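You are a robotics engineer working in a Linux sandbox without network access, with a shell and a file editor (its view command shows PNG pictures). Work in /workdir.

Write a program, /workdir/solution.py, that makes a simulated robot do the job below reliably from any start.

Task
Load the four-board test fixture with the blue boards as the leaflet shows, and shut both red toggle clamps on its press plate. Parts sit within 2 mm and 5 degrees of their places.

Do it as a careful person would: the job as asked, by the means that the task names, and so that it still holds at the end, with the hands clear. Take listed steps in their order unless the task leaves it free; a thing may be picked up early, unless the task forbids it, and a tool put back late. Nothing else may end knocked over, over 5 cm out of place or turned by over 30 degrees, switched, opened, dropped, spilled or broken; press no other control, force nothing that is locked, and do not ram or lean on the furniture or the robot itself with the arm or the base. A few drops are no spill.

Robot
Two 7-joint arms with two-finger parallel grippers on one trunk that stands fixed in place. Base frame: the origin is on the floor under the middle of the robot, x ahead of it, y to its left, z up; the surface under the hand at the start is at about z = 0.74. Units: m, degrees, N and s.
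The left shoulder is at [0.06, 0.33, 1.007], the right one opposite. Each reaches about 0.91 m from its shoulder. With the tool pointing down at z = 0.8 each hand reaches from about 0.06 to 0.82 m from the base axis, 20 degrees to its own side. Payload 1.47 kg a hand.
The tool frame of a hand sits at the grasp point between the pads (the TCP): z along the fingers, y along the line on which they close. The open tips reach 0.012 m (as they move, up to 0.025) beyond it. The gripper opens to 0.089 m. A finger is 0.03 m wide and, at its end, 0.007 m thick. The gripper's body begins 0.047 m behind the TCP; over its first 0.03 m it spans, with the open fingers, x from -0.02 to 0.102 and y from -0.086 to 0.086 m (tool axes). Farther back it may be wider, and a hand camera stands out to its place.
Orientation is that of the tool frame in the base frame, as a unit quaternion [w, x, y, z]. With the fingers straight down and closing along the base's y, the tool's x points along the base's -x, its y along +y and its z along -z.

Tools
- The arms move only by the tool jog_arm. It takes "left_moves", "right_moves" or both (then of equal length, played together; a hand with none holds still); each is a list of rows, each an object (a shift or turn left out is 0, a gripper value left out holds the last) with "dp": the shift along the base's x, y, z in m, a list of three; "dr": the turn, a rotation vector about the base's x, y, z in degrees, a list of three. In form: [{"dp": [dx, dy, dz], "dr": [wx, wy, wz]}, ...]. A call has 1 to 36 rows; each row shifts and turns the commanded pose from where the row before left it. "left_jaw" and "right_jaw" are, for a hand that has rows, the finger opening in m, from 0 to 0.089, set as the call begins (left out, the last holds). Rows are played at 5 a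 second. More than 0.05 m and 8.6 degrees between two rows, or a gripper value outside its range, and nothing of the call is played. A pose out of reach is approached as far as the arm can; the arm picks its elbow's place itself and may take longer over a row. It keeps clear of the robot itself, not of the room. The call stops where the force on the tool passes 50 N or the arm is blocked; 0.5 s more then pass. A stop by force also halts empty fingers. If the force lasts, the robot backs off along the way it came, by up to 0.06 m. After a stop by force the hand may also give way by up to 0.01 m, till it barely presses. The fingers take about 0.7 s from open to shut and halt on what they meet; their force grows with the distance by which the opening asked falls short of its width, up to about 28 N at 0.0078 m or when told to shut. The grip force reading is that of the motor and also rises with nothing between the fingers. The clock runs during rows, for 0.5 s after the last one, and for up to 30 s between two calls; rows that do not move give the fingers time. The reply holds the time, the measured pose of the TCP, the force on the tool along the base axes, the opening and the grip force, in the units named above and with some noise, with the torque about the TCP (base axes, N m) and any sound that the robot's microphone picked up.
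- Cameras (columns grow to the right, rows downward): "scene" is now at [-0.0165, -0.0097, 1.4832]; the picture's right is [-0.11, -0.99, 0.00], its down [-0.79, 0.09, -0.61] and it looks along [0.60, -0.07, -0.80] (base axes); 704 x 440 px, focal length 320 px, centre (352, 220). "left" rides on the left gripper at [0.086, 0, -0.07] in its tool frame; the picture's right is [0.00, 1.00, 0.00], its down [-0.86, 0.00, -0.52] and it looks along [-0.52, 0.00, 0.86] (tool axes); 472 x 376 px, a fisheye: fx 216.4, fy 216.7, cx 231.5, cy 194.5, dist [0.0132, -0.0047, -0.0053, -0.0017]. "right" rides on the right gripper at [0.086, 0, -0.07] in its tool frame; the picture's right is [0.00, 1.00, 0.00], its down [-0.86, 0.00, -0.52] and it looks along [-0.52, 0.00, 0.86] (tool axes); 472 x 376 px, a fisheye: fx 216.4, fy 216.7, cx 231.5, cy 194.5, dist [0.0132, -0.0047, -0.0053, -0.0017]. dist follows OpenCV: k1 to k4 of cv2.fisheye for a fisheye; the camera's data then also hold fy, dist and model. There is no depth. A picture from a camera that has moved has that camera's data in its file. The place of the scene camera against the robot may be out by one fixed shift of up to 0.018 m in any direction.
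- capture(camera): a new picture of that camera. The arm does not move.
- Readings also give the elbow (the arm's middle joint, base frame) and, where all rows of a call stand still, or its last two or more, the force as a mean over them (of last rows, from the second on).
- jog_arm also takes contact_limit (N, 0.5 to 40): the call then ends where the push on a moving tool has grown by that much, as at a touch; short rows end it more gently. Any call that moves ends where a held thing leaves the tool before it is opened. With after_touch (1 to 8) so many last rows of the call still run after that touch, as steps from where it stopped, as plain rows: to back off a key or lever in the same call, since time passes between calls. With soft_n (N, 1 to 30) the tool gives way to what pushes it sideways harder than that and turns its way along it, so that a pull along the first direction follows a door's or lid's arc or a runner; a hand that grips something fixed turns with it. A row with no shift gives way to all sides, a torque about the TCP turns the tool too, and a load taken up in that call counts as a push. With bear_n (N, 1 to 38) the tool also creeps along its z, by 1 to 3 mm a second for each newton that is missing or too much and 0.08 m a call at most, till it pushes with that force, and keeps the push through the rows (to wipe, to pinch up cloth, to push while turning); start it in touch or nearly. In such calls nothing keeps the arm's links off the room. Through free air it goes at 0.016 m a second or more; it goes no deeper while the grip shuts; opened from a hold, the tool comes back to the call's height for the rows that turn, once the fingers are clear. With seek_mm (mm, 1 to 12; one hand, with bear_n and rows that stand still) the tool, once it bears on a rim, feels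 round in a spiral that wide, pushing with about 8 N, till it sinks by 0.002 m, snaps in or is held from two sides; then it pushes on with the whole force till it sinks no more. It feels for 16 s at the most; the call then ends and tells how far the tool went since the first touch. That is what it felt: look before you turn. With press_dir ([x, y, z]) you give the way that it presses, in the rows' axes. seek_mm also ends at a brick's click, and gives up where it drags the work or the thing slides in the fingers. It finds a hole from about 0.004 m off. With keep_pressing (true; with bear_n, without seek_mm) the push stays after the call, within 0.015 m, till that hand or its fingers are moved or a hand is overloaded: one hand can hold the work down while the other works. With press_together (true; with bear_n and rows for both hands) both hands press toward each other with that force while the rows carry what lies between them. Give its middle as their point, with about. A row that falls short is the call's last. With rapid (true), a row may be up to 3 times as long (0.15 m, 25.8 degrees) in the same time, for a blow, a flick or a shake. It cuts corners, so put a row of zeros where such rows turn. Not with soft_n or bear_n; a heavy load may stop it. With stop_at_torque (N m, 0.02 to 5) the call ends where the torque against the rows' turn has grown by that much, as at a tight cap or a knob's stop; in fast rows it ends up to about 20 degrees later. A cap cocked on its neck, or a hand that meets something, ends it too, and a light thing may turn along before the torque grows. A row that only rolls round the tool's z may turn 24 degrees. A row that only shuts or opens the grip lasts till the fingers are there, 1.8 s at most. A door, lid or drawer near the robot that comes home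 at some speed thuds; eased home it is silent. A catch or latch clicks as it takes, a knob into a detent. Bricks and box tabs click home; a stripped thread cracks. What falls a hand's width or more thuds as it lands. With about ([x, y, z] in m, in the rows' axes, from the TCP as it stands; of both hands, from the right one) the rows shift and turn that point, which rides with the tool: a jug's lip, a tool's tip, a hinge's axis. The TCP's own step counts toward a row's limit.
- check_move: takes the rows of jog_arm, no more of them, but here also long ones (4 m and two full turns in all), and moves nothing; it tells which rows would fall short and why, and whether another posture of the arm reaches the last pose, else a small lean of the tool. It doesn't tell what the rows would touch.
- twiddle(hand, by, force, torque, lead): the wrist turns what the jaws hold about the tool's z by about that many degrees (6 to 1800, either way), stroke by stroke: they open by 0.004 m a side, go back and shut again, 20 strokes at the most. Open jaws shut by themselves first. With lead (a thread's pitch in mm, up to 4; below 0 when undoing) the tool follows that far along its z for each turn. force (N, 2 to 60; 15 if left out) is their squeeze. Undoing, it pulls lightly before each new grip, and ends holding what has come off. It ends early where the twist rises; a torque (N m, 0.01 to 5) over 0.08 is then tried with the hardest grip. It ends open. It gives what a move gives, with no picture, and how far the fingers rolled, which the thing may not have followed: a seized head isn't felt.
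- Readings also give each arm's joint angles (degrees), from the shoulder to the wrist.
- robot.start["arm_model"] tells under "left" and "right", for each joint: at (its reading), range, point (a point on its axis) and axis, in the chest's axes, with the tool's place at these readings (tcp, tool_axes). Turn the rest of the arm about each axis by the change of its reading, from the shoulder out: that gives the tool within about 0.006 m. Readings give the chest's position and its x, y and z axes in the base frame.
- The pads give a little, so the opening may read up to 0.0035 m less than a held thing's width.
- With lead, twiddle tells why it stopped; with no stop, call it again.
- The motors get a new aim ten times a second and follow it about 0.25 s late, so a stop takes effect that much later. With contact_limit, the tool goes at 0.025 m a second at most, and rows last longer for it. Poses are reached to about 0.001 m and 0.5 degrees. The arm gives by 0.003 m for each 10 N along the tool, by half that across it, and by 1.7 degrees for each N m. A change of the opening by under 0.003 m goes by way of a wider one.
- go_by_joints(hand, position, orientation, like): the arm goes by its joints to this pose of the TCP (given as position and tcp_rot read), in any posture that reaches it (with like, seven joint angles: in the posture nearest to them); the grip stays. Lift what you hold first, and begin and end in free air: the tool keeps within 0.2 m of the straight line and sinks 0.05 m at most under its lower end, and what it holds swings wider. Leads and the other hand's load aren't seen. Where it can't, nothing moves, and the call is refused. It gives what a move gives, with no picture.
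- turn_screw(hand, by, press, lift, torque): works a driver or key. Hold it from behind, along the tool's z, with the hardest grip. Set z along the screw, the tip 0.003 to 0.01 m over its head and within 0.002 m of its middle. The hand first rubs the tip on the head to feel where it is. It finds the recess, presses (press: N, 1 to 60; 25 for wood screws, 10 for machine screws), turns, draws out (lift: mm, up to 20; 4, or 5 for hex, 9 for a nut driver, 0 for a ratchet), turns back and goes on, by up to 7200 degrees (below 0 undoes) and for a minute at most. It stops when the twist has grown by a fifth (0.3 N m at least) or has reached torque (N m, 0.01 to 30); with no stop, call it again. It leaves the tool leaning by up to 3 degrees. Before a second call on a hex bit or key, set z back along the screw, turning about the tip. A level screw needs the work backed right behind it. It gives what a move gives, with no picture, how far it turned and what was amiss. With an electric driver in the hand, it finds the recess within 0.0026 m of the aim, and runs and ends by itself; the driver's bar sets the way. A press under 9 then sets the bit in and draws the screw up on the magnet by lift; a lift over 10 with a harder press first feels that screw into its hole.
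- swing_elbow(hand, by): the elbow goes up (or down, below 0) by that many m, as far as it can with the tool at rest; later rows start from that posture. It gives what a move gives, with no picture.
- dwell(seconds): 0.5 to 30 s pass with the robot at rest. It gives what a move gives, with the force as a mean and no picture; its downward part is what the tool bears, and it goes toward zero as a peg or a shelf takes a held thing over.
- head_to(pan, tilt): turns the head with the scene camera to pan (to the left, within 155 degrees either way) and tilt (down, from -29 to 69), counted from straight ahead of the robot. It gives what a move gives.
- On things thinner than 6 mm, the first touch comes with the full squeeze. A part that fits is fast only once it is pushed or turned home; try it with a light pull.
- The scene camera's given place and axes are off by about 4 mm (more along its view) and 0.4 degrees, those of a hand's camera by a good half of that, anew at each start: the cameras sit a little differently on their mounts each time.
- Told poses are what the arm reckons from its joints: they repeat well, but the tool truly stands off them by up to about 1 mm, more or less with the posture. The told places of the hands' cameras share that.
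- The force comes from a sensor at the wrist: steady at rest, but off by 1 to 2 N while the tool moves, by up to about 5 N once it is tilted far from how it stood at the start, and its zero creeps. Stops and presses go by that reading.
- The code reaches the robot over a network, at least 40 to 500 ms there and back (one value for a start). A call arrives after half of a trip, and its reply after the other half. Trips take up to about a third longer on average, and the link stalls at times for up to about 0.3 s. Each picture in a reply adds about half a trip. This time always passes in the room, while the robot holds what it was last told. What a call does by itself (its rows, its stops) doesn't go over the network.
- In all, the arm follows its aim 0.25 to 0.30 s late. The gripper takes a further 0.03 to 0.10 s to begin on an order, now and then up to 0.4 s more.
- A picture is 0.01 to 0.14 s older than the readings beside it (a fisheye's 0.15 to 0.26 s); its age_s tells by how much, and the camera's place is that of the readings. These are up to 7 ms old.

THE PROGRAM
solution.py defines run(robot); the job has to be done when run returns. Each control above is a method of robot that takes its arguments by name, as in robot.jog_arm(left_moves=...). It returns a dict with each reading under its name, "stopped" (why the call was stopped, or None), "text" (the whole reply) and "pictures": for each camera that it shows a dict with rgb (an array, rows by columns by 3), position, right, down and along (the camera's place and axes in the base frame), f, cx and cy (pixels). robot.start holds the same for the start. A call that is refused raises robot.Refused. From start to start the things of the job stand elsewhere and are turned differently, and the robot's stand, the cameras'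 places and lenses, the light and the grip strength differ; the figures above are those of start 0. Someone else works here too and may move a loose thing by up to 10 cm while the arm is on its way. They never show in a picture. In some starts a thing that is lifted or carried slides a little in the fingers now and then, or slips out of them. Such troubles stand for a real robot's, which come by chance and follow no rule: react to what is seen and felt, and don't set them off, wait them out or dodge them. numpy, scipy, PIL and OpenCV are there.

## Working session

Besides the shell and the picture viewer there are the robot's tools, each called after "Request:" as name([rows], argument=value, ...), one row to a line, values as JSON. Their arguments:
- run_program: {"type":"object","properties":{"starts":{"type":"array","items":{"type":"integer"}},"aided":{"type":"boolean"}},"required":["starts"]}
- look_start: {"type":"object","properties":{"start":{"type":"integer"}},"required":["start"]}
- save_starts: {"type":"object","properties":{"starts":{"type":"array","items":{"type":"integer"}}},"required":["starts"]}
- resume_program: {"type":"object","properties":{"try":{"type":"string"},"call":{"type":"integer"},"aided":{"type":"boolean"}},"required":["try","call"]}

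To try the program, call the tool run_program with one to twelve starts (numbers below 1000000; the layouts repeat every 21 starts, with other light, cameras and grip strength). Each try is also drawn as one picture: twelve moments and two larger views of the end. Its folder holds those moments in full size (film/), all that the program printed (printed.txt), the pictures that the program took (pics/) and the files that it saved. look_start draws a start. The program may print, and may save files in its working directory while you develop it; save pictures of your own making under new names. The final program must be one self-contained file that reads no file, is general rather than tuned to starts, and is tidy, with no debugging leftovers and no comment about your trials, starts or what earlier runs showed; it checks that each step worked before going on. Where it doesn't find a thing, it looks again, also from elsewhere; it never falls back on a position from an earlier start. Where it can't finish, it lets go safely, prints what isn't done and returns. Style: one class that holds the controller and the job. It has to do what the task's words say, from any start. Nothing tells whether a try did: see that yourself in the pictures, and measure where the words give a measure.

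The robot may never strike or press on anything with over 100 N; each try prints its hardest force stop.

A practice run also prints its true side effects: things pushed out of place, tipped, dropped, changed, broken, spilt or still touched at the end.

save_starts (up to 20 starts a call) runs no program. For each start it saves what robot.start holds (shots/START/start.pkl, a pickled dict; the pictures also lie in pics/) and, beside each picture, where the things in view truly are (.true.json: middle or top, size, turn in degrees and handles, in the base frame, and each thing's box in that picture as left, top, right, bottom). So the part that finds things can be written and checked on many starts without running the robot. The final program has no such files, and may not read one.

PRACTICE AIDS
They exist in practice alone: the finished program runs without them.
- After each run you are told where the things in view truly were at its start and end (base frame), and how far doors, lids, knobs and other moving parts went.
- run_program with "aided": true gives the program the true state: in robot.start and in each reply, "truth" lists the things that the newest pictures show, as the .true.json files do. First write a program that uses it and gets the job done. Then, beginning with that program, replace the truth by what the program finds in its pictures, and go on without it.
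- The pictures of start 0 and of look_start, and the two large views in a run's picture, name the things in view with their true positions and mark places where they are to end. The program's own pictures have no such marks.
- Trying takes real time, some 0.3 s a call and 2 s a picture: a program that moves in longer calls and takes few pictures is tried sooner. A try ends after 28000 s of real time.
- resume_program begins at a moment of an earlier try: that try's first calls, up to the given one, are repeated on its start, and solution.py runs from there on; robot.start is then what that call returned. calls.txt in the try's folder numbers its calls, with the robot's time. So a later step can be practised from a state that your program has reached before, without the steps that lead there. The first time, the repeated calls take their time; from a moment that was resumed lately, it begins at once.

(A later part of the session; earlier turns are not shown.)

```bash
cd /workdir && cat src/c_models.py src/d_arm.py
```

```text
# ------------------------------------------------------------------ the parts
# Each part has x along its length, y toward the back of the fixture and its origin in the middle of its underside;
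# the fixture's origin is in the middle of its top.

LIGHT, BLUE, BROWN, GOLD, CLEAR, GREY, RED, ANY = np.array(
    [(0.8, 0.8, 0.8), (-1.5, -1.5, 3), (3, -3, 0), (2, 2, -4), (0, -7, 7), (4, -3, 0), (3, -1.5, -1.5), (0, 0, 0)], float)
DARK = -LIGHT
SIDES = (-1, 1)
BENCH_HEIGHT, FIXTURE_HEIGHT = 0.74, 0.042
FIXTURE_TOP = BENCH_HEIGHT + FIXTURE_HEIGHT
BUSHES = [(side * 0.106, 0.052) for side in SIDES]
SLOTS = [(side * 0.052, row * 0.031) for row in (1, -1) for side in SIDES]
SLOT_HEIGHT = 0.011
POST_LENGTH, BUSH_DEPTH = 0.0725, 0.0175
END_FOR_END = shift(z=POST_LENGTH) @ turn('x', 180)
SOCKETS = [shift(side * 0.025, 0, 0.004) for side in SIDES]
CLAMP_PIVOT, CLAMP_OPEN = (0.135, 0.045), 58.0


def grasps(roll, width, opening, low, high, tilts, cost=0.0):
    """Ways to pinch an upright body in a part's middle between two heights, as tool poses in the part's frame."""
    pad = np.array([(x, 0, finger_reach(width) - z) for x in np.linspace(-0.015, 0.015, 31)
                    for z in np.linspace(0, 0.04, 41)])
    result = []
    for side in (0, 180):
        for tilt in tilts:
            spin = turn('z', roll + side) @ turn('y', 180 + tilt)
            touch = apply(spin, pad)
            rise = low - touch[:, 2].min()
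            x, y, _ = touch[touch[:, 2] + rise < high].mean(0)
            result.append(SimpleNamespace(tool=shift(-x, -y, rise) @ spin, width=width, opening=opening, cost=cost))
    return result


def fixture_model():
    edges = [rectangle((x - 0.002, x + 0.002), (y - 0.002, y + 0.002), 0, GOLD, 0.01)[::2]
             for x in 0.008 * (np.arange(16) - 7.5) for y in (-0.008, 0, 0.008)]
    edges.append(rectangle(0.1588, 0.0838, 0, GREY, 0.008))
    solids = []
    for side, (x, y) in zip(SIDES, BUSHES):
        inner, outer, half, top = side * 0.1236, side * 0.162, 0.0197, 0.0375
        solids += [box((inner, outer), half, (0, top)), box((inner, side * 0.21), 0.012, (top, 0.11))]
        edges += [circle(x, y, 0, 0.009, GOLD, 16), circle(x, y, 0, 0.0048, DARK, 16),
                  line((inner, -half, 0), (inner, half, 0), (-side, 0, 0), -UP, DARK, True)]
        for end in SIDES:
            foot, face = (inner, end * half, 0), (0, end, 0)
            edges += [line(foot, (inner, end * half, top), (-side, 0, 0), face, DARK, True),
                      line(foot, (side * 0.155, end * half, 0), face, -UP, DARK, True)]
    return SimpleNamespace(name='fixture', edges=np.vstack(edges), solids=solids)


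def leaflet_model():
    slope = turn('x', -30)
    face, rise = -slope[:3, 1], slope[:3, 2]
    corners = [np.array([side * 0.21, 0, 0.005]) for side in SIDES]
    edges = [line(*corners, face, -rise, LIGHT, False, 0.01)]
    edges += [line(corner, corner + 0.17 * rise, face, (side, 0, 0), LIGHT, False, 0.005)
              for side, corner in zip(SIDES, corners)]
    return SimpleNamespace(name='leaflet', edges=np.vstack(edges), solids=[],
                           bulk=placed(shift(z=0.005) @ slope, [box(0.213, (-0.002, 0.1), (-0.006, 0.31))]))


def holder_model():
    body = box(0.045, 0.016, (0, 0.0192))
    posts = [box((side * 0.019, side * 0.031), 0.006, (0, 0.077)) for side in SIDES]
    return SimpleNamespace(name='post holder', edges=outline(body, DARK), solids=[body] + posts, count=1, mark=0.015,
                           bulk=[body, box(0.061, 0.009, (0, 0.006))], turns=range(0, 180, 6))


def post_along(middle, way):
    """The pose of a post with its middle here and its tip this way; its x points down as far as it can."""
    across = unit(np.cross(way, (1e-6, 0, -1)))
    return pose(middle - way * POST_LENGTH / 2, np.c_[np.cross(across, way), across, way])


def post_middle(frame):
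    return apply(frame, POST_LENGTH / 2 * UP)


def post_model():
    edges = turned([(0, 0.0004), (0.0048, 0.0004), (0.0048, 0.066), (0.0022, POST_LENGTH), (0, POST_LENGTH)], ANY)
    lying = post_along(0.005 * UP, np.array([1.0, 0, 0]))
    sideways = {-0.03: [0], -0.015: (0, 15, 30), 0.0: (0, 15, 30), 0.021: (0, 15, 30, 38, 45), 0.03: [0]}
    flat = [(shift(x), grasp) for x, tilts in sideways.items()
            for grasp in grasps(0, 0.01, 0.028, 0.0013, 0.006, tilts, cost=1 + 20 * abs(x))]
    flat += [(shift(y=y), grasp) for y, tilts in ((-0.01, [0]), (0, range(-30, 31, 15)), (0.01, [0]))
             for grasp in grasps(90, POST_LENGTH, 0.087, 0.0013, 0.0075, tilts, cost=2.5)]
    for offset, grasp in flat:
        grasp.tool = inverse(lying) @ offset @ grasp.tool
    return SimpleNamespace(
        name='guide post', edges=edges, solids=[], bulk=[box(0.005, 0.005, (0, POST_LENGTH))], count=2,
        grasps=grasps(0, 0.010, 0.026, 0.043, 0.068, range(-48, 49, 6))[:17] + [grasp for _, grasp in flat],
        spins=[turn('z', angle) for angle in range(0, 360, 15)], rests=[shift(), lying],
        seats=[shift(x, y, -BUSH_DEPTH) for x, y in BUSHES], entry=[(0, 0, BUSH_DEPTH + 0.03), (0, 0, BUSH_DEPTH + 0.021)])


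def nest_model():
    grip = box(0.0055, 0.0253, (0.005, 0.025))
    edges = [rectangle(0.12, 0.07, 0.005, BROWN, 0.008), outline(grip, 0.5 * DARK - 0.7 * BROWN),
             rectangle(0.0202, (-0.067, -0.057), 0.005, LIGHT)]
    edges += [circle(x, y, 0.005, 0.0051, -BROWN, 16) for x, y in BUSHES]
    edges += [circle(x + i * 0.029, y + j * 0.016, SLOT_HEIGHT, 0.00415, LIGHT)
              for x, y in SLOTS for i in SIDES for j in SIDES]
    return SimpleNamespace(
        name='probe nest', edges=np.vstack(edges), solids=[grip], count=1, mark=0.018, turns=range(0, 360, 4),
        bulk=[box(0.12, 0.07, (0, 0.005)), box(0.085, 0.051, (0.005, SLOT_HEIGHT)), grip],
        grasps=grasps(90, 0.011, 0.022, 0.009, 0.025, range(-35, 36, 5)), spins=[shift()], rests=[shift()],
        seats=[shift()], entry=[(0, -0.11, 0.068), (0, 0, 0.068)])


def board_model():
    card = box(0.035, 0.022, (0, 0.0016))
    relay, plug = box(0.0119, 0.008, (0.0016, 0.0173)), box(0.0201, (0.0136, 0.0206), (0.0016, 0.0075))
    edges = [rectangle(0.035, 0.022, 0.0016, BLUE, 0.003), outline(relay, 0.5 * DARK - 0.7 * BLUE, 0.003),
             rectangle(0.0201, (0.0136, 0.0206), 0.0075, LIGHT, 0.003)]
    for side in SIDES:
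        edges += [circle(side * 0.029, -0.016, 0.0016, 0.0039, 0.6 * GOLD, 16),
                  circle(side * 0.029, -0.016, 0.0016, 0.0022, 1.5 * DARK, 10)]
    tilts = range(-42, 43, 7)
    return SimpleNamespace(
        name='board', edges=np.vstack(edges), solids=[relay, plug], count=4, mark=0.003, turns=range(0, 360, 10),
        bulk=[card, plug, relay], spins=[shift()], rests=[shift()],
        grasps=grasps(0, 0.016, 0.028, 0.0096, 0.0173, tilts) + grasps(90, 0.0238, 0.036, 0.0096, 0.0173, tilts),
        seats=[shift(x, y, SLOT_HEIGHT) for x, y in SLOTS], entry=[(0, 0, 0.02), (0, 0, 0.011)])


def plate_model():
    sheet, bar = box(0.1198, 0.0698, (0.027, 0.035)), box(0.0444, 0.0067, (0.0518, 0.0637))
    stems = [box((side * 0.0337, side * 0.0445), 0.0062, (0.035, 0.0518)) for side in SIDES]
    screws = [(side * 0.108, y) for side in SIDES for y in (-0.0558, 0.028)]
    legs = [box((x - 0.004, x + 0.004), (y - 0.004, y + 0.004), (0, 0.027)) for x, y in screws]
    edges = [outline(sheet, CLEAR, 0.008), outline(bar, DARK)] + [outline(stem, DARK) for stem in stems]
    edges += [circle(x, y, 0.0358, 0.0036, ANY, 10) for x, y in screws]
    edges += [circle(x, y, 0.035, 0.00585, ANY, 12) for x, y in BUSHES]
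    edges += [circle(x + side * 0.022, y - 0.003, 0.027, 0.0037, 1.5 * LIGHT, 10) for x, y in SLOTS for side in SIDES]
    return SimpleNamespace(
        name='press plate', edges=np.vstack(edges), solids=[bar] + stems, count=1, mark=0.055, turns=range(0, 360, 4),
        bulk=[sheet, box(0.078, 0.038, (0.0076, 0.027)), *legs, *stems, bar],
        grasps=grasps(0, 0.0134, 0.034, 0.041, 0.0637, range(-35, 36, 5)), spins=[shift()], rests=[shift()],
        seats=[shift(z=0.005)], entry=[(0, -0.11, 0.035), (0, 0, 0.035)])


def lever_model():
    """The red grip of a clamp, with z from its pivot to its end."""
    def edges(eye):
        toward = unit(eye * (1, 1, 0))
        sideways = np.cross(UP, toward)
        return np.vstack([line(0.0068 * side * sideways + 0.05 * UP, 0.0072 * side * sideways + 0.074 * UP, toward,
                               side * sideways, RED, False, 0.002) for side in SIDES])

    return SimpleNamespace(name='clamp lever', edges=edges, solids=[], bulk=[box(0.007, 0.007, (0, 0.081))],
                           grasps=grasps(0, 0.013, 0.032, 0.056, 0.08, range(-50, 51, 10)))


FIXTURE, LEAFLET, HOLDER, LEVER = fixture_model(), leaflet_model(), holder_model(), lever_model()
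PARTS = POST, NEST, BOARD, PLATE = post_model(), nest_model(), board_model(), plate_model()


def lever_frame(side, angle):
    """The pose of a clamp's lever in the fixture's frame, opened by this angle."""
    return turn('z', 90 - 90 * side) @ shift(CLAMP_PIVOT[0], 0, CLAMP_PIVOT[1]) @ turn('y', angle)


def clamp_boxes(side, shut):
    """The clamp without its lever."""
    base = [box((0.1236, 0.162), 0.0197, (0, 0.0375)), box((0.128, 0.158), 0.009, (0.0375, 0.064))]
    if shut:
        bar = [box((0.096, 0.15), 0.006, (0.052, 0.064)), box((0.1, 0.116), 0.008, (0.04, 0.078))]
    else:
        bar = [box((0.139, 0.151), 0.006, (0.05, 0.107)), box((0.122, 0.168), 0.008, (0.087, 0.103))]
    return placed(turn('z', 90 - 90 * side), base + bar)


BENCH = box(0.61, (-0.445, 0.35), (-0.2, -FIXTURE_HEIGHT))
BODY = box(0.163, 0.088, (-FIXTURE_HEIGHT, 0))
RACK = box(0.2, (-0.157, -0.107), (-FIXTURE_HEIGHT, -0.033))
LOAD_SPACE = box(0.125, 0.078, (0, 0.1))
FENCE_DISTANCE = 0.61
FENCE, WALL = box((FENCE_DISTANCE, 0.7), 1, 1), box(1, (0.36, 0.5), 1)
STATION = [BENCH, BODY, RACK, FENCE, WALL, box(0.182, 0.012, (-FIXTURE_HEIGHT, -0.035))]


# ------------------------------------------------------------------ the arms

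def make_arm(description, chest):
    axes = unit(np.array(description['axis'], float)) @ chest[:3, :3].T
    points = apply(chest, description['point'])
    return SimpleNamespace(
        at=np.radians(description['at']), limits=np.radians(description['range']), axes=axes, points=points,
        cross=np.cross(np.eye(3), axes[:, None]), shoulder=points[0],
        tool=chest @ pose(description['tcp'], np.array(description['tool_axes'], float).T))


def forward(arm, joints):
    """For rows of joint angles: the tool's poses, and the axes and points of the joints."""
    frames = np.tile(np.eye(4), (len(joints), 1, 1))
    axes, points = np.zeros((2, len(joints), 7, 3))
    for k in range(7):
        axes[:, k] = frames[:, :3, :3] @ arm.axes[k]
        points[:, k] = frames[:, :3, :3] @ arm.points[k] + frames[:, :3, 3]
        angle, cross = (joints[:, k] - arm.at[k])[:, None, None], arm.cross[k]
        step = np.tile(np.eye(4), (len(joints), 1, 1))
        step[:, :3, :3] += np.sin(angle) * cross + (1 - np.cos(angle)) * (cross @ cross)
        step[:, :3, 3] = arm.points[k] - step[:, :3, :3] @ arm.points[k]
        frames = frames @ step
    return frames @ arm.tool, axes, points


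def nudge(arm, joints, targets, free=np.ones(7)):
    """The least step of the free joints (radians) toward the poses, and how far off the tool was before it."""
    frames, axes, points = forward(arm, joints)
    spin = Rotation.from_matrix(targets[:, :3, :3] @ frames[:, :3, :3].transpose(0, 2, 1)).as_rotvec()
    miss = np.c_[targets[:, :3, 3] - frames[:, :3, 3], 0.3 * spin]
    slope = np.concatenate([np.cross(axes, frames[:, None, :3, 3] - points), 0.3 * axes], 2) * free[:, None]
    step = (slope @ np.linalg.solve(slope.transpose(0, 2, 1) @ slope + 1e-4 * np.eye(6), miss[..., None]))[..., 0]
    return step / np.maximum(1, np.abs(step).max(1, keepdims=True) / 0.4), np.linalg.norm(miss, axis=1)


def leeway(arm, joints):
    """How far the joints stay within their comfortable bounds (degrees), and the links off the room (mm)."""
    elbow, _, wrist, flange = np.moveaxis(forward(arm, np.radians(joints))[2][:, 3:], 1, 0)
    links = np.stack([(elbow + 3 * wrist) / 4, wrist, (wrist + flange) / 2, flange], 1)
    peaks = np.linalg.norm(links[:, :, None] - arm.peaks, axis=-1).min((1, 2))
    room = np.c_[elbow[:, 1] - arm.fence - 0.135, wrist[:, 1] - arm.fence - 0.115, peaks - 0.092,
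                 wrist[:, 2] - BENCH_HEIGHT - 0.11]
    return np.c_[joints[:, 3] - 35, 160 - joints[:, 3], 100 - np.abs(joints[:, 4]), joints[:, 5] - 5,
                 166 - np.abs(joints[:, 6]), 100 - np.abs(joints[:, 0]), 1000 * room]


def solve(arm, targets, slack=0):
    """Joint angles (degrees) that reach the poses with the elbow up, and their strain (inf: out of bounds)."""
    targets = np.asarray(targets)
    wrists = targets[:, :3, 3] - 0.25 * targets[:, :3, 2] - arm.shoulder
    joints = np.tile(np.radians([0.0, 20, 0, 95, 0, 65, 0]), (len(targets), 1))
    joints[:, 0] = np.arctan2(wrists[:, 1], wrists[:, 0]) * np.sign(arm.axes[0, 2])
    local = np.einsum('nji,nj->ni', forward(arm, joints)[0][:, :3, :3], targets[:, :3, 0])
    joints[:, 6] = np.arctan2(local[:, 1], local[:, 0]) * np.sign(arm.axes[6] @ arm.tool[:3, 2])
    for _ in range(18):
        step, miss = nudge(arm, joints, targets, np.arange(7) != 2)
        joints += step
        joints[:, 3] = np.clip(joints[:, 3], np.radians(28), np.radians(175))
    joints = (np.degrees(joints) + 180) % 360 - 180
    spare = leeway(arm, joints)
    strain = (np.clip(1 - spare / 25, 0, None) ** 2).sum(1)
    return joints, np.where((miss < 5e-4) & (spare.min(1) > -slack), strain, np.inf)


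def follow(arm, joints, tools):
    """The joint angles (degrees) through which the robot, moving them as little as it can, takes the tool."""
    joints, result = np.radians([joints]), []
    for tool in tools:
        for _ in range(3):
            joints = joints + nudge(arm, joints, tool[None])[0]
        result.append(np.degrees(joints[0]))
    return np.array(result)


def unfold(arm, tools, level):
    """Tool poses, turned by level, as rows of position, tilt (a rotation vector) and roll the way the wrist can go."""
    frames = np.array(tools) @ level
    axes = np.cross(-UP, frames[:, :3, 2])
    tilts = unit(axes) * np.arctan2(np.linalg.norm(axes, axis=1), -frames[:, 2, 2])[:, None]
    rest = DOWN[:3, :3] @ Rotation.from_rotvec(-tilts).as_matrix() @ frames[:, :3, :3]
    rolls = np.arctan2(rest[:, 1, 0], rest[:, 0, 0])
    wrist = np.radians(solve(arm, tools)[0][:, 6]) * np.sign(arm.axes[6] @ arm.tool[:3, 2])
    rolls += 2 * np.pi * np.round((wrist - wrist[0] - rolls + rolls[0]) / (2 * np.pi))
    return np.c_[frames[:, :3, 3], tilts, rolls]


def stretch(first, last, level, step, degrees):
    """Evenly spaced tool poses from after the first unfolded pose to the last."""
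    change = last - first
    angle = np.degrees(np.linalg.norm(change[3:6]) + abs(change[6]))
    count = int(np.ceil(max(np.linalg.norm(change[:3]) / step, angle / degrees, 1e-6)))
    states = first + np.outer(np.arange(1, count + 1) / count, change)
    frames = np.tile(np.eye(4), (count, 1, 1))
    frames[:, :3, 3] = states[:, :3]
    frames[:, :3, :3] = (Rotation.from_rotvec(states[:, 3:6]).as_matrix() @ DOWN[:3, :3]
                         @ Rotation.from_rotvec(states[:, 6:] * UP).as_matrix())
    return list(frames @ level.T)


# ------------------------------------------------------------------ keeping clear

HOVER = 0.045
CORNERS = np.array([(x, y, z) for x in SIDES for y in SIDES for z in SIDES], float)
EXITS = [UP] + [UP + slope * turn('z', a)[:3, 0] for slope in (0.35, 0.8) for a in range(0, 360, 45)]


def solid(boxes, wire=False):
    """Boxes as arrays, with their corners or, for a wire frame, with points along their edges too."""
    points = [apply(middle, CORNERS * half) for middle, half in boxes]
    if wire:
        points += [apply(middle, outline(box(*half), ANY, 0.01)[:, :3]) for middle, half in boxes]
    points = np.vstack(points)
    return SimpleNamespace(into=np.array([inverse(middle)[:3] for middle, _ in boxes]).transpose(1, 0, 2),
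                           halves=np.array([half for _, half in boxes], np.float32).T[..., None],
                           points=np.vstack([points.T, np.ones(len(points))]).astype(np.float32))


def distance(body, frame, other):
    """The least distance, along a box's axes, from the body's points at this pose to the other's boxes."""
    local = ((other.into.reshape(-1, 4) @ frame).astype(np.float32) @ body.points).reshape(3, -1, body.points.shape[1])
    local = np.abs(local, out=local)
    local -= other.halves
    return float(local.max(0).min())


def clearance(tool, body, room):
    return min(distance(body, tool, room), distance(room, inverse(tool), body))


def underside(frame, body):
    return (frame[2] @ body.points).min()


def tightness(spare):
    return 2.5 * max(0, 1 - spare / 0.008) ** 2 if spare > 0.001 else np.inf


def under(point, boxes, margin):
    """Whether the point, seen from above, lies in one of the boxes."""
    return hidden(np.array([point - UP * 0.3]), point + UP * 0.1, placed(np.eye(4), boxes, margin))[0]


def gripper(width, load=()):
    return solid([*finger_boxes(width), *PALM, *WRIST, *load], wire=True)


def open_exits(arm, tool):
    """The ways up from the pose along which the arm stays within its bounds."""
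    strains = solve(arm, [shift(*way * HOVER) @ tool for way in EXITS], slack=6)[1]
    return [way for way, strain in zip(EXITS, strains) if np.isfinite(strain)] or EXITS


def way_out(tool, body, room, rise, exits=EXITS):
    """The steepest way up from the pose that stays clear: its direction, and its least clearance."""
    best = UP, -np.inf
    for way in exits:
        spare = np.inf
        for height in np.arange(0.015, rise + 0.01, 0.015):
            spare = min(spare, clearance(shift(*way * height) @ tool, body, room))
            if spare < best[1]:
                break
        if spare > best[1] + 0.001:
            best = way, spare
        if spare > 0.008:
            break
    return best


def route(arm, start, goal, body, room, floor, in_hand=None, pace=0.035, detour=None):
    """The lowest clear way between two poses that stays above the floor, as rows of poses; None if there is none.

    A held thing that is level at both ends stays level. The detour is a shift to begin with, if that is possible.
    """
    level = np.eye(4)
    if in_hand is not None and max(lean(start @ in_hand), lean(goal @ in_hand)) < 20:
        level = pose(rotation=in_hand[:3, :3]) @ DOWN
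    ends = [(end[:3, 3], clearance(end, body, room) - 0.001) for end in (start, goal)]
    lowest = floor + max(end[2, 3] - underside(end, body) for end in (start, goal))
    first, last = unfold(arm, [start, goal], level)
    outs = [way_out(end, body, room, 0.12, open_exits(arm, end))[0] for end in (start, goal)]
    front = np.array([-0.12, 0, 0, 0, 0, 0, 0])
    excused = 0 if np.isfinite(solve(arm, [start], slack=4)[1][0]) else 6

    def clear(a, b, margin):
        return all(clearance(tool, body, room) > min(
            margin, *(spare + max(0, np.linalg.norm(tool[:2, 3] - at[:2]) - 0.03) / 10 for at, spare in ends))
            for tool in stretch(a, b, level, 0.012, 7))

    def ways():
        near = (np.abs(last - first) < (0.05, 0.05, 1, 0.5, 0.5, 1, 0.7)).all()
        if near or (detour is None and min(first[2], last[2]) > lowest):
            yield first, last
        for height in lowest + np.array([0, 0.015, 0.03, 0.05, 0.07, 0.1, 0.13, 0.17, 0.22]):
            a, b = (end + np.r_[out * max(height - end[2], 0), 0, 0, 0, 0] for end, out in zip((first, last), outs))
            if detour is not None:
                yield first, a, a + np.r_[detour, 0, 0, 0, 0], b, last
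                yield first, a, np.r_[a[:3] + detour, b[3:]], b, last
            for middle in ([], [np.r_[a[:3], b[3:]]], [b + front], [a + front], [a + front, b + front]):
                yield first, a, *middle, b, last

    for margin, way in ((margin, way) for margin in (0.012, 0.006, 0.003) for way in ways()):
        legs = [(a, b) for a, b in zip(way, way[1:]) if np.abs(b - a).max() > 1e-4]
        if all(clear(a, b, margin) for a, b in legs):
            rows = [tool for a, b in legs for tool in stretch(a, b, level, pace, 8) + stretch(b, b, level, 1, 1)] + [goal]
            joints, strain = solve(arm, rows[min(excused, len(rows) - 1):], slack=8)
            if np.isfinite(strain).all() and np.abs(np.diff(joints, axis=0)).max(initial=0) < 45:
                return rows
    return None


def viewpoint(point, away, spin):
    """The tool's pose with this orientation that shows the point in the free part of its camera's picture."""
    return shift(*point - apply(spin @ CAMERA, away * unit(np.array([0, -0.22, 1])))) @ spin
```

```bash
cd /workdir && cat src/e_find.py && sed -n 1,330p src/f_job.py
```

```text
# ------------------------------------------------------------------ finding the parts

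LYING = (0.01, 0.01, 0.002, 0.5, 0.5, 5)
LOOSE = (0.01, 0.01, 0.008, 10, 10, 5)
TUMBLED = (0.015, 0.015, 0.015, 12, 12, 8)
STANDING = (0.003, 0.003, 0.001, 0.2, 0.2, 2)
FIXED = (0.0015, 0.0015, 0.0007, 0.15, 0.15, 0.4)
IN_HAND = (0.003, 0.003, 0.003, 4, 4, 3)
UPRIGHT = (0.002, 0.002, 0.0003, 0.1, 0.1, 0.01)
FALLEN = (0.004, 0.004, 0.006, 4, 4, 0.01)
PINCHED = (0.0002, 0.001, 0.002, 2, 0.2, 0.01)
SWUNG = (0.001, 0.0005, 0.0002, 0.3, 1.5, 0.01)
CELL = 0.003


def plan_view(view, height):
    """The picture as a map of the plane at this height: its points, and its colours against those of the mat."""
    points = np.stack(np.meshgrid(np.arange(0.1, 1.0, CELL), np.arange(-0.8, 0.8, CELL), [height]), -1)[:, :, 0]
    pixels = project(view, points)
    inside = in_picture(view, pixels)
    colours = sample(view.rgb, pixels)
    green = inside & (2 * colours[..., 1] - colours[..., 0] - colours[..., 2] > 0.12)
    mat = np.median(colours[green], 0) if green.any() else np.ones(3)
    return points, np.where(inside[..., None], colours / mat, 1.0)


def spread(mask, size):
    return cv2.GaussianBlur(mask.astype(np.float32), (0, 0), size / CELL)


def colour_spots(model, view, height):
    """Places at this height where the colours suggest the part, the likeliest first."""
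    points, colours = plan_view(view, height)
    red, green, blue = np.moveaxis(colours / (colours.mean(2, keepdims=True) + 0.1), 2, 0)
    light = colours.mean(2)
    if model is BOARD:
        mask = ndimage.binary_closing((blue - green > 0.2) & (blue - red > 0.1), np.ones((11, 11)))
        score = spread(mask, 0.016) - spread(mask, 0.05)
    elif model is NEST:
        brown = (red - green > 0.35) & (red - blue > 0.35)
        score = 3 * spread((light < 0.6) & (red - blue < 0.3), 0.012) * (spread(brown, 0.035) - 0.3)
    elif model is PLATE:
        pale = (blue - green > 0.04) & (blue - red > -0.04) & (blue - green < 0.3) & (light > 0.7)
        score = 4 * spread(light < 0.7, 0.018) * (spread(pale, 0.035) - 0.2)
    elif model is HOLDER:
        score = spread(light < 0.7, 0.016) - 1.5 * spread(light < 0.7, 0.05)
    else:
        redness = np.maximum(red - green - np.maximum(green - blue, 0), 0)
        score = spread(redness, 0.005) - spread(redness, 0.02)
    peaks = (score == ndimage.maximum_filter(score, 15)) & (score > 0.1)
    spots = points[peaks][np.argsort(-score[peaks])]
    return spots[in_sight(view, spots)]


def settle(model, guesses, views, radius, freedom, blockers=(), tries=3, reaches=(3, 3, 2, 2, 1.5), besides=()):
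    """The best fit near the guessed poses that is none of the poses besides."""
    def new(frame):
        return all(gap(frame, other)[0] > 0.008 for other in besides)

    starts = [frame for _, frame in sweep(model, guesses, views, radius, blockers) if new(frame)][:tries]
    fits = [fit(model, frame, views, freedom, reaches, blockers) for frame in starts]
    return max((found for found in fits if new(found.frame)), key=lambda found: found.quality,
               default=SimpleNamespace(frame=guesses[0], quality=0.0, count=0))


def settle_tumbled(model, spot, view, blockers, besides):
    """The best fit of a part that may lie tilted and on other things, on the line of sight to a spot on the bench."""
    def varied(frame, rises, tilts, turns):
        mark = apply(frame, model.mark * UP)
        sight = view.frame[:3, 3] - mark
        leans = [shift()] + [turn('z', a) @ turn('x', tilt) @ turn('z', -a)
                             for tilt, step in tilts for a in range(0, 360, step)]
        return [shift(*mark + sight * rise / sight[2]) @ tilted @ pose(rotation=frame[:3, :3]) @ turn('z', a)
                @ shift(z=-model.mark) for rise in rises for tilted in leans for a in turns]

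    guesses = varied(shift(*spot), (0.005, 0.03, 0.055), ((20, 60), (42, 30)), range(0, 360, 15))
    best = settle(model, guesses, [view], 0.026, TUMBLED, blockers, 12, (8, 6, 4, 3, 3, 2, 2, 1.5), besides)
    for _ in range(2):
        guesses = varied(best.frame, (-0.012, 0, 0.012), ((8, 60),), (-5, 0, 5))
        found = settle(model, guesses, [view], 0.01, TUMBLED, blockers, 5, (4, 3, 3, 2, 2, 1.5), besides)
        best = max(best, found, key=lambda result: result.quality)
    return best


def swung_post(frame, view):
    """The pose of a held post, swung in the fingers so that its end lies on the outermost edge of a darker shape."""
    shade = np.log(cv2.GaussianBlur(view.rgb.mean(2), (0, 0), 0.8) + 0.01)[..., None]

    def swung(swing, skew):
        return frame @ shift(z=0.058) @ turn('y', swing) @ turn('x', skew) @ shift(z=-0.058)

    def steps(guess):
        """How much darker it is inside the post's end, and inside the two sides near it."""
        edges, pixels, across = visible_edges(POST, guess, view)
        if len(edges) < 4:
            return np.zeros(3)
        inside, outside, near, far = (sample(shade, pixels + t * across)[:, 0] for t in (-1.2, 1.2, 2, 4.4))
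        end, side = edges[:, 2] < 0.001, (edges[:, 5] > 0.9) & (edges[:, 2] < 0.025)
        return np.array([(outside - inside)[part].mean() - max(0, (far - near)[part].mean()) if part.sum() > 3 else 0
                         for part in (end, side & (edges[:, 1] > 0), side & (edges[:, 1] < 0))])

    swings = np.arange(-15, 15.1, 0.5)
    ends = np.array([max(steps(swung(swing, skew))[0] for skew in (-3, 0, 3)) for swing in swings])
    lengths = np.array([np.linalg.norm(np.subtract(*project(view, apply(swung(swing, 0), [0 * UP, 0.066 * UP]))))
                        for swing in swings])
    shown = lengths * ((ends == ndimage.maximum_filter1d(ends, 7)) & (ends > 0.05))
    if shown.max() < 5:
        return swung(swings[np.argmin(np.abs(swings) + 20 * (lengths > 3))], 0)
    guesses = [swung(swings[shown.argmax()] + more, skew) for more in (-0.5, 0, 0.5) for skew in np.arange(-6, 6.1, 0.5)]
    best = max(guesses, key=lambda guess: np.tanh(steps(guess) / 0.2).sum())
    return fit(POST, best, [view], SWUNG, (1.5, 1.5)).frame


def changed(before, after, points):
    """How surely the colour at these points differs between two pictures from one place, from 0 to 1."""
    old, new = (cv2.GaussianBlur(view.rgb, (0, 0), 1) for view in (before, after))
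    slope = np.linalg.norm(np.gradient(old, axis=(0, 1)), axis=(0, 3))
    old, new = sample(np.dstack([old, slope]), project(before, points)), sample(new, project(after, points))
    return np.clip((np.linalg.norm(new - old[:, :3], axis=1) - 0.6 * old[:, 3] - 0.06) / 0.12, 0, 1)


def change_at(points, pairs, screens, explained):
    """How well the pairs of views agree that something new is at each point, apart from the explained boxes."""
    changes = np.array([changed(before, after, points) * in_picture(after, project(after, points))
                        for before, after in pairs])
    some, result = changes.max(0) > 0.2, np.zeros(len(points))
    shows = np.array([in_sight(after, points[some], screens)
                      & ~hidden(2 * points[some] - after.frame[:3, 3], after.frame[:3, 3], explained)
                      for _, after in pairs])
    result[some] = (changes[:, some] * shows).sum(0) / (1 + shows.sum(0))
    return result


def post_leads(pairs, near, ground, screens, explained, step=0.005):
    """Yields, place by place and the likeliest first, poses of a post that fit what has changed within the pairs."""
    ticks = np.arange(-0.35, 0.35, step)
    grid = np.stack(np.meshgrid(near[0] + ticks, near[1] + ticks, BENCH_HEIGHT + np.arange(0, 0.11, step),
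                                indexing='ij'), -1)
    volume = change_at(grid.reshape(-1, 3), pairs, screens, explained).reshape(grid.shape[:3])
    volume *= 1 - np.linalg.norm((grid - near)[..., :2], axis=-1)
    ends = ground(grid[:, :, 0].reshape(-1, 3)) + 0.005 * UP
    ways = [UP] + [(turn('z', a) @ turn('y', tilt))[:3, 2] for tilt in (90, 70, 50) for a in range(0, 360, 10)]
    while True:
        leads = []
        for way in ways:
            spots = ends[:, None] + np.outer(np.linspace(0.002, 0.066, 9), way)
            score = ndimage.map_coordinates(volume, (spots - grid[0, 0, 0]).T / step, order=1).mean(0)
            score -= 0.05 * (0.1 < way[2] < 0.9)
            leads += [(score[k], post_along(ends[k] + way * (POST_LENGTH / 2 - 0.005 * way[2]), way))
                      for k in np.argpartition(-score, 3)[:3]]
        leads = [frame for _, frame in sorted(leads, key=lambda lead: -lead[0])]
        place = post_middle(leads[0])
        leads = [frame for frame in leads if np.linalg.norm(post_middle(frame) - place) < 0.03]
        yield leads[:20] + [frame for frame in leads[20:] if lean(frame) < 1][:1]
        volume[np.linalg.norm(grid - place, axis=-1) < 0.04] *= 0.3


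def is_steel(frame, views, screens):
    """Whether the body of a post at this pose shows in the views, and is neither brown nor blue."""
    axis = apply(frame, np.outer(np.linspace(0.005, 0.062, 20), UP))
    colours = np.vstack([sample(view.rgb, project(view, axis))[in_sight(view, axis, screens)] for view in views])
    return len(colours) > 10 and -0.35 < np.median(colours[:, 0] - colours[:, 2]) < 0.28


# ------------------------------------------------------------------ the controller and the job

HANDS = ('left', 'right')
WIDE = 0.089
CLOSE_UP = 0.14
MOST_STEPS, MOST_TROUBLES = 100, 20
TRIALS = [shift()] * 3 + [shift(*size * turn('z', a)[:2, 0]) for size in (0.0013, 0.0026) for a in (0, 180, 90, 270)]
PARKING = {hand: shift(0.34, side * 0.35, 1.06) @ turn('x', 180) for hand, side in zip(HANDS, (1, -1))}
ROUND_THE_BENCH = [(0, -0.22), (-0.28, -0.25), (-0.42, -0.1), (-0.27, 0.03), (0, 0), (0.27, 0.05), (0.42, -0.1),
                   (0.28, -0.25)]


class FixtureLoader:
    """Loads the fixture with one hand at a time while the other is parked. A step that fails raises RuntimeError."""

    def __init__(self, robot):
        self.robot, self.readings = robot, robot.start
        chest = pose(robot.start['chest position'], np.array(robot.start['chest axes'], float).T)
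        self.arms = {hand: make_arm(robot.start['arm_model'][hand], chest) for hand in HANDS}
        self.mounts = {camera: np.eye(4) for camera in (*HANDS, 'scene')}
        self.aims = {hand: self.tool(hand) for hand in HANDS}
        self.heard = ''
        self.hand = None
        self.held = None
        self.fixture = None
        self.fixture_by = {}
        self.levers = {side: CLAMP_OPEN for side in SIDES}
        self.things = []
        self.lost = []
        self.overviews = {}
        self.head_view = None
        self.searched = []
        self.references = []
        self.surveyed = []
        self.inspected = True

    # ---- readings and moves

    def call(self, control, **arguments):
        try:
            reply = getattr(self.robot, control)(**arguments)
        except self.robot.Refused as refusal:
            raise RuntimeError(f'{control} was refused: {refusal}') from refusal
        if 'left_position' in reply:
            self.readings = reply
        self.heard += str(reply.get('heard', ''))
        return reply

    def tool(self, hand=None):
        hand = hand or self.hand
        w, x, y, z = self.readings[f'{hand}_tcp_rot']
        return pose(self.readings[f'{hand}_position'], Rotation.from_quat((x, y, z, w)).as_matrix())

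    def width(self, hand=None):
        return self.readings[f'{hand or self.hand}_grip_width']

    def force(self):
        return np.array(self.readings[f'{self.hand}_contact_force'], float)

    def joints(self):
        return np.array(self.readings[f'{self.hand}_joint angles'], float)

    def play(self, poses, jaw=None, **options):
        """Moves the working hand through the poses, one a row; tells why it stopped early, or None.

        Rows count from the commanded pose, which is tracked here: it is steadier than the measured one.
        """
        hand = self.hand
        if jaw is not None:
            options[f'{hand}_jaw'] = jaw
        for first in range(0, len(poses), 36):
            part = poses[first:first + 36]
            options[f'{hand}_moves'] = [{'dp': (b[:3, 3] - a[:3, 3]).tolist(), 'dr': rotation_between(a, b).tolist()}
                                        for a, b in zip([self.aims[hand], *part], part)]
            stopped = self.call('jog_arm', **options)['stopped']
            astray = stopped or 'bear_n' in options or gap(part[-1], self.tool())[0] > 0.01
            self.aims[hand] = self.tool() if astray else part[-1]
            if self.held and self.width() < self.held.grasp.width - 0.007:
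                thing, self.held = self.held, None
                thing.frame = self.tool() @ thing.in_hand
                self.lose(thing)
                raise RuntimeError(f'the {thing.model.name} slipped out of the fingers')
            if astray:
                return stopped or 'it fell short'
        return None

    def move(self, *goals, step=0.02, **options):
        """Moves the working hand on straight lines through the goals, with a short rest at each."""
        poses = []
        for a, b in zip([self.aims[self.hand], *goals], goals):
            count = int(np.ceil(max(gap(a, b)[0] / step, gap(a, b)[1] / 5, 1e-6)))
            poses += [blend(a, b, (k + 1) / count) for k in range(count)] + [b]
        return self.play(poses, **options)

    def set_jaw(self, opening):
        self.play([self.aims[self.hand]] * 2, opening)

    def trim(self):
        """Lets the next move make up for a part of what the tool stands off its commanded pose."""
        self.aims[self.hand] = blend(self.aims[self.hand], self.tool(), 0.5)

    def raise_elbow(self):
        self.call('swing_elbow', hand=self.hand, by=0.15)
        self.aims[self.hand] = self.tool()

    def reset_posture(self, hand):
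        x, y, z, w = Rotation.from_matrix(PARKING[hand][:3, :3]).as_quat()
        self.call('go_by_joints', hand=hand, position=PARKING[hand][:3, 3].tolist(), orientation=[w, x, y, z],
                  like=solve(self.arm(hand), [PARKING[hand]])[0][0].tolist())
        self.aims[hand] = self.tool(hand)

    def use(self, hand):
        """Makes this the working hand (or none), after parking the one that worked before."""
        if self.hand not in (hand, None):
            self.travel(PARKING[self.hand], WIDE)
            if np.abs(solve(self.arm(), [PARKING[self.hand]])[0][0] - self.joints()).max() > 20:
                self.reset_posture(self.hand)
        self.hand = hand
        if hand in self.fixture_by:
            self.adopt(self.fixture_by[hand])

    def adopt(self, fixture):
        """Takes this as the fixture's pose and moves all that is known along: each arm reckons a little differently."""
        for thing in (*self.things, self.head_view):
            thing.frame = fixture @ inverse(self.fixture) @ thing.frame
        self.fixture, self.mounts['scene'] = fixture, inverse(self.head_view.told) @ self.head_view.frame

    # ---- what is in the way

    def known(self, model):
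        return [thing for thing in self.things if thing.model is model]

    def on_fixture(self, thing):
        return clearance(thing.frame, solid(thing.model.bulk, wire=True), solid(placed(self.fixture, [LOAD_SPACE]))) < 0

    def clamps(self, without=None):
        boxes = []
        for side, angle in self.levers.items():
            boxes += clamp_boxes(side, angle < CLAMP_OPEN / 2)
            if side != without:
                boxes += placed(lever_frame(side, angle), LEVER.bulk)
        return placed(self.fixture, boxes)

    def bulks(self, without=None):
        return [body for thing in self.things if thing is not without for body in placed(thing.frame, thing.model.bulk)]

    def room(self, hand, without=None, lever=None):
        parked = placed(PARKING[HANDS[hand == 'left']], [box(0.13, 0.13, (-0.45, 0.04))])
        return solid(placed(self.fixture, STATION) + self.clamps(lever) + self.bulks(without or self.held) + parked)

    def arm(self, hand=None):
        """The hand's arm, with the fence and the tops of the things that its links have to keep off."""
        fence, peaks = -1.0, np.zeros((1, 3))
        if self.fixture is not None:
            fence = apply(self.fixture, (FENCE_DISTANCE, 0, 0))[1]
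            peaks = np.array([apply(middle, half * UP) for middle, half in self.clamps() + self.bulks(self.held)])
        return SimpleNamespace(**vars(self.arms[hand or self.hand]), fence=fence, peaks=peaks)

    def screens(self, thing=None):
        """The boxes that may hide this thing, or the fixture, from a camera."""
        return self.clamps() + placed(self.fixture, [box(0.158, 0.083, (-FIXTURE_HEIGHT, -0.002))]) + self.bulks(thing)

    def floor(self):
        """The height above which a hand travels; it is greater while a part may stand anywhere."""
        return self.fixture[2, 3] + (0.085 if self.lost else 0.033)

    def way(self, hand, start, goal, width, thing=None, in_hand=None):
        """Rows of poses for this hand with this load, or None. A post is not carried along the fixture's back edge."""
        arm, room = self.arm(hand), self.room(hand, thing)
        if thing is None:
            return route(arm, start, goal, gripper(width), room, self.floor())
        behind = (inverse(self.fixture) @ start)[1, 3] - BUSHES[0][1]
        detour = -behind * self.fixture[:3, 1] if thing.model is POST and behind > 0.015 else None
        return route(arm, start, goal, gripper(width, placed(in_hand, thing.model.bulk)), room, self.floor(), in_hand,
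                     0.01 if thing.model is POST else 0.02, detour)

    def travel(self, goal, jaw=None):
        """Takes the working hand round everything to the goal, raising its elbow where that would stray."""
        hand, arm = self.hand, self.arm()
        rows = self.way(hand, self.aims[hand], goal, max(self.width(), jaw or 0), self.held,
                        self.held and self.held.in_hand)
        if rows is None:
            raise RuntimeError(f'the {hand} hand has no clear way')

        def easy_rows():
            return np.r_[leeway(arm, follow(arm, self.joints(), rows)).min(1) < -10, True].argmax()

        while rows:
            if easy_rows() < min(len(rows), 3):
                self.raise_elbow()
            count = max(1, easy_rows())
            stopped = self.play(rows[:count], jaw)
            if stopped:
                raise RuntimeError(f'the {hand} hand did not get there: {stopped}')
            rows = rows[count:]
        now, upright = leeway(arm, np.array([self.joints(), solve(arm, [goal])[0][0]])).min(1)
        if now < min(10, upright - 10):
            self.raise_elbow()
        if gap(self.tool(), goal)[0] > 0.006:
            raise RuntimeError(f'the {hand} hand did not get there')
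        self.trim()

    # ---- looking

    def view_of(self, camera, picture):
        blockers = []
        for hand in HANDS:
            own = finger_boxes(self.width(hand)) + PALM
            blockers += placed(self.tool(hand), own if hand == camera else own + WRIST, 0.0015)
        return make_view(picture, self.mounts[camera], blockers)

    def capture(self, camera=None):
        camera = camera or self.hand
        if self.held:
            self.held.frame = self.tool() @ self.held.in_hand
        return self.view_of(camera, self.call('capture', camera=camera)['pictures'][camera])

    def look_at(self, point, distance, hands=HANDS, unlike=(), slant=0):
        """A picture of the point from the easiest free place that differs from those of the given views."""
        options, body = [], gripper(WIDE)
        floor, screens = self.floor() if distance > CLOSE_UP else BENCH_HEIGHT, self.screens()
        aways = [distance] if distance > CLOSE_UP else distance + 0.025 * np.arange(4)
        leans = [(0, tilt) for tilt in (-15, 0, 15, 30, 45)]
        leans += [(swing, tilt) for swing in (-70, -35, 35, 70) for tilt in (20, 40) if slant]
        for hand in hands:
            arm, room = self.arm(hand), self.room(hand)
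            outward = heading(pose(rotation=np.outer(point - arm.shoulder, (1, 0, 0))))
            tools = [viewpoint(point, away, turn('z', outward + swing) @ turn('y', 180 - tilt) @ turn('z', roll))
                     for away in aways for swing, tilt in leans for roll in range(30, 331, 30)]
            for tool, strain in zip(tools, solve(arm, tools)[1]):
                if np.isfinite(strain) and clearance(tool, body, room) > 0.018 and underside(tool, body) > floor:
                    eye, (way, angle) = tool @ CAMERA, gap(self.tool(hand), tool)
                    steepness = np.degrees(np.arccos(unit(eye[:3, 3] - point)[2])) - slant
                    cost = strain + 2 * way + angle / 200 + (steepness / (25 if slant else 45)) ** 2
                    cost += 0.7 * (hand != self.hand) + 3 * hidden(point[None] + 0.02 * UP, eye[:3, 3], screens)[0]
                    cost += 30 * (np.linalg.norm(eye[:3, 3] - point) - distance)
                    for apart, turned in (gap(eye, view.frame) for view in unlike):
                        cost += 6 * max(0, 1 - apart / distance) if slant else 3 * (turned < 75 and apart < 0.8 * distance)
                    options.append((cost, hand, tool))
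        for _, hand, tool in sorted(options, key=lambda option: option[0])[:10]:
            if self.way(hand, self.tool(hand), tool, WIDE):
                self.use(hand)
                self.travel(tool, WIDE)
                return self.capture()
        return None

    def look_round(self, point, distance, slant, hands=HANDS):
        """Up to three pictures of the point, from different sides and at about this slant."""
        views = []
        for _ in range(3):
            views += filter(None, [self.look_at(point, distance, hands, views, slant)])
        return views

    def find_fixture(self):
        """Finds the fixture roughly by its two red levers."""
        for pan, tilt in ((0, 48), (-12, 40), (12, 40), (0, 58)):
            self.call('head_to', pan=pan, tilt=tilt)
            view = self.capture('scene')
            grip = apply(lever_frame(1, CLAMP_OPEN), 0.0625 * UP)
            spots = colour_spots(LEVER, view, FIXTURE_TOP + grip[2])[:14]
            fits = []
            for left, right in ((a, b) for a in spots for b in spots if abs(a[1] - b[1] - 2 * grip[0]) < 0.04):
                angle = np.degrees(np.arctan2(*(right - left)[1::-1]))
                guesses = [shift(*(left + right)[:2] / 2, FIXTURE_TOP) @ turn('z', angle + a) for a in range(-4, 5, 2)]
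                fits.append(settle(FIXTURE, guesses, [view], 0.02, LYING))
            best = max(fits, key=lambda found: found.quality, default=None)
            if best and best.quality > 0.3:
                self.fixture, self.head_view = best.frame, view
                return
        raise RuntimeError('the fixture was not found')

    def find_leaflet(self, views):
        """Finds the leaflet that stands behind the fixture, so as to keep clear of it."""
        self.things = [thing for thing in self.things if thing.model is not LEAFLET]
        guesses = [self.fixture @ shift(x, 0.125, -FIXTURE_HEIGHT) @ turn('z', angle)
                   for x in np.arange(-0.16, 0.17, 0.08) for angle in range(-10, 11, 2)]
        found = settle(LEAFLET, guesses, views, 0.042, LYING, self.screens())
        self.things.append(SimpleNamespace(model=LEAFLET, frame=found.frame, seat=None))

    def calibrate(self, hand):
        """Measures the fixture from several sides, and with it the true place of the hand's camera on its mount."""
        views, places = [], []
        for away in (0.26, 0.2, 0.24, 0.28, 0.22, 0.25):
            view = self.look_at(self.fixture[:3, 3], away, [hand], views)
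            if view is None:
                continue
            guesses = [self.fixture @ turn('z', angle) for angle in range(-3, 4)]
            found = settle(FIXTURE, guesses, [view], 0.016 if views else 0.03, (0.01, 0.01, 0.01, 0.5, 0.5, 3), tries=5)
            if found.quality < 0.75:
                continue
            if not views:
                self.adopt(shift(*found.frame[:2, 3], FIXTURE_TOP) @ turn('z', heading(found.frame)))
            views.append(view)
            places.append(found.frame[:3, 3] - self.fixture[:3, 3])
            if len(views) >= 3:
                slopes = np.vstack([np.c_[np.eye(3)[:, :2], -view.told[:3, :3]] for view in views])
                x, y, *mount = np.linalg.solve(slopes.T @ slopes + 0.03 * np.eye(5), slopes.T @ np.ravel(places))
                for view in views:
                    view.frame = view.told @ pose(mount)
                found = fit(FIXTURE, shift(x, y) @ self.fixture, views, (0.005, 0.005, 3e-5, 0.005, 0.005, 1),
                            (3, 3, 2, 2, 1.5), mount_freedom=(0.004, 0.004, 0.004, 0.5, 0.5, 0.5))
                if found.quality > 0.85:
                    self.adopt(found.frame)
                    self.fixture_by[hand], self.mounts[hand] = found.frame, pose(mount) @ found.mount
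                    for view in views:
                        view.frame = view.told @ self.mounts[hand]
                    return views
        raise RuntimeError(f'the {hand} camera does not show the fixture clearly')

    # ---- searching for parts

    def lose(self, thing):
        self.things = [other for other in self.things if other is not thing]
        self.lost.append(thing)

    def note(self, model, frame):
        """Adds a thing that was found; the posts come with their holder."""
        self.things.append(SimpleNamespace(model=model, frame=frame, seat=None))
        if len(self.known(model)) == model.count:
            self.lost = [thing for thing in self.lost if thing.model is not model]
        if model is HOLDER:
            for socket in SOCKETS:
                self.note(POST, frame @ socket)

    def leads(self, model, view, level):
        """Places this high above the bench where the view suggests a part of this kind; those not yet taken first."""
        height = self.fixture[2, 3] - FIXTURE_HEIGHT + level
        spots = colour_spots(model, view, height + model.mark)
```

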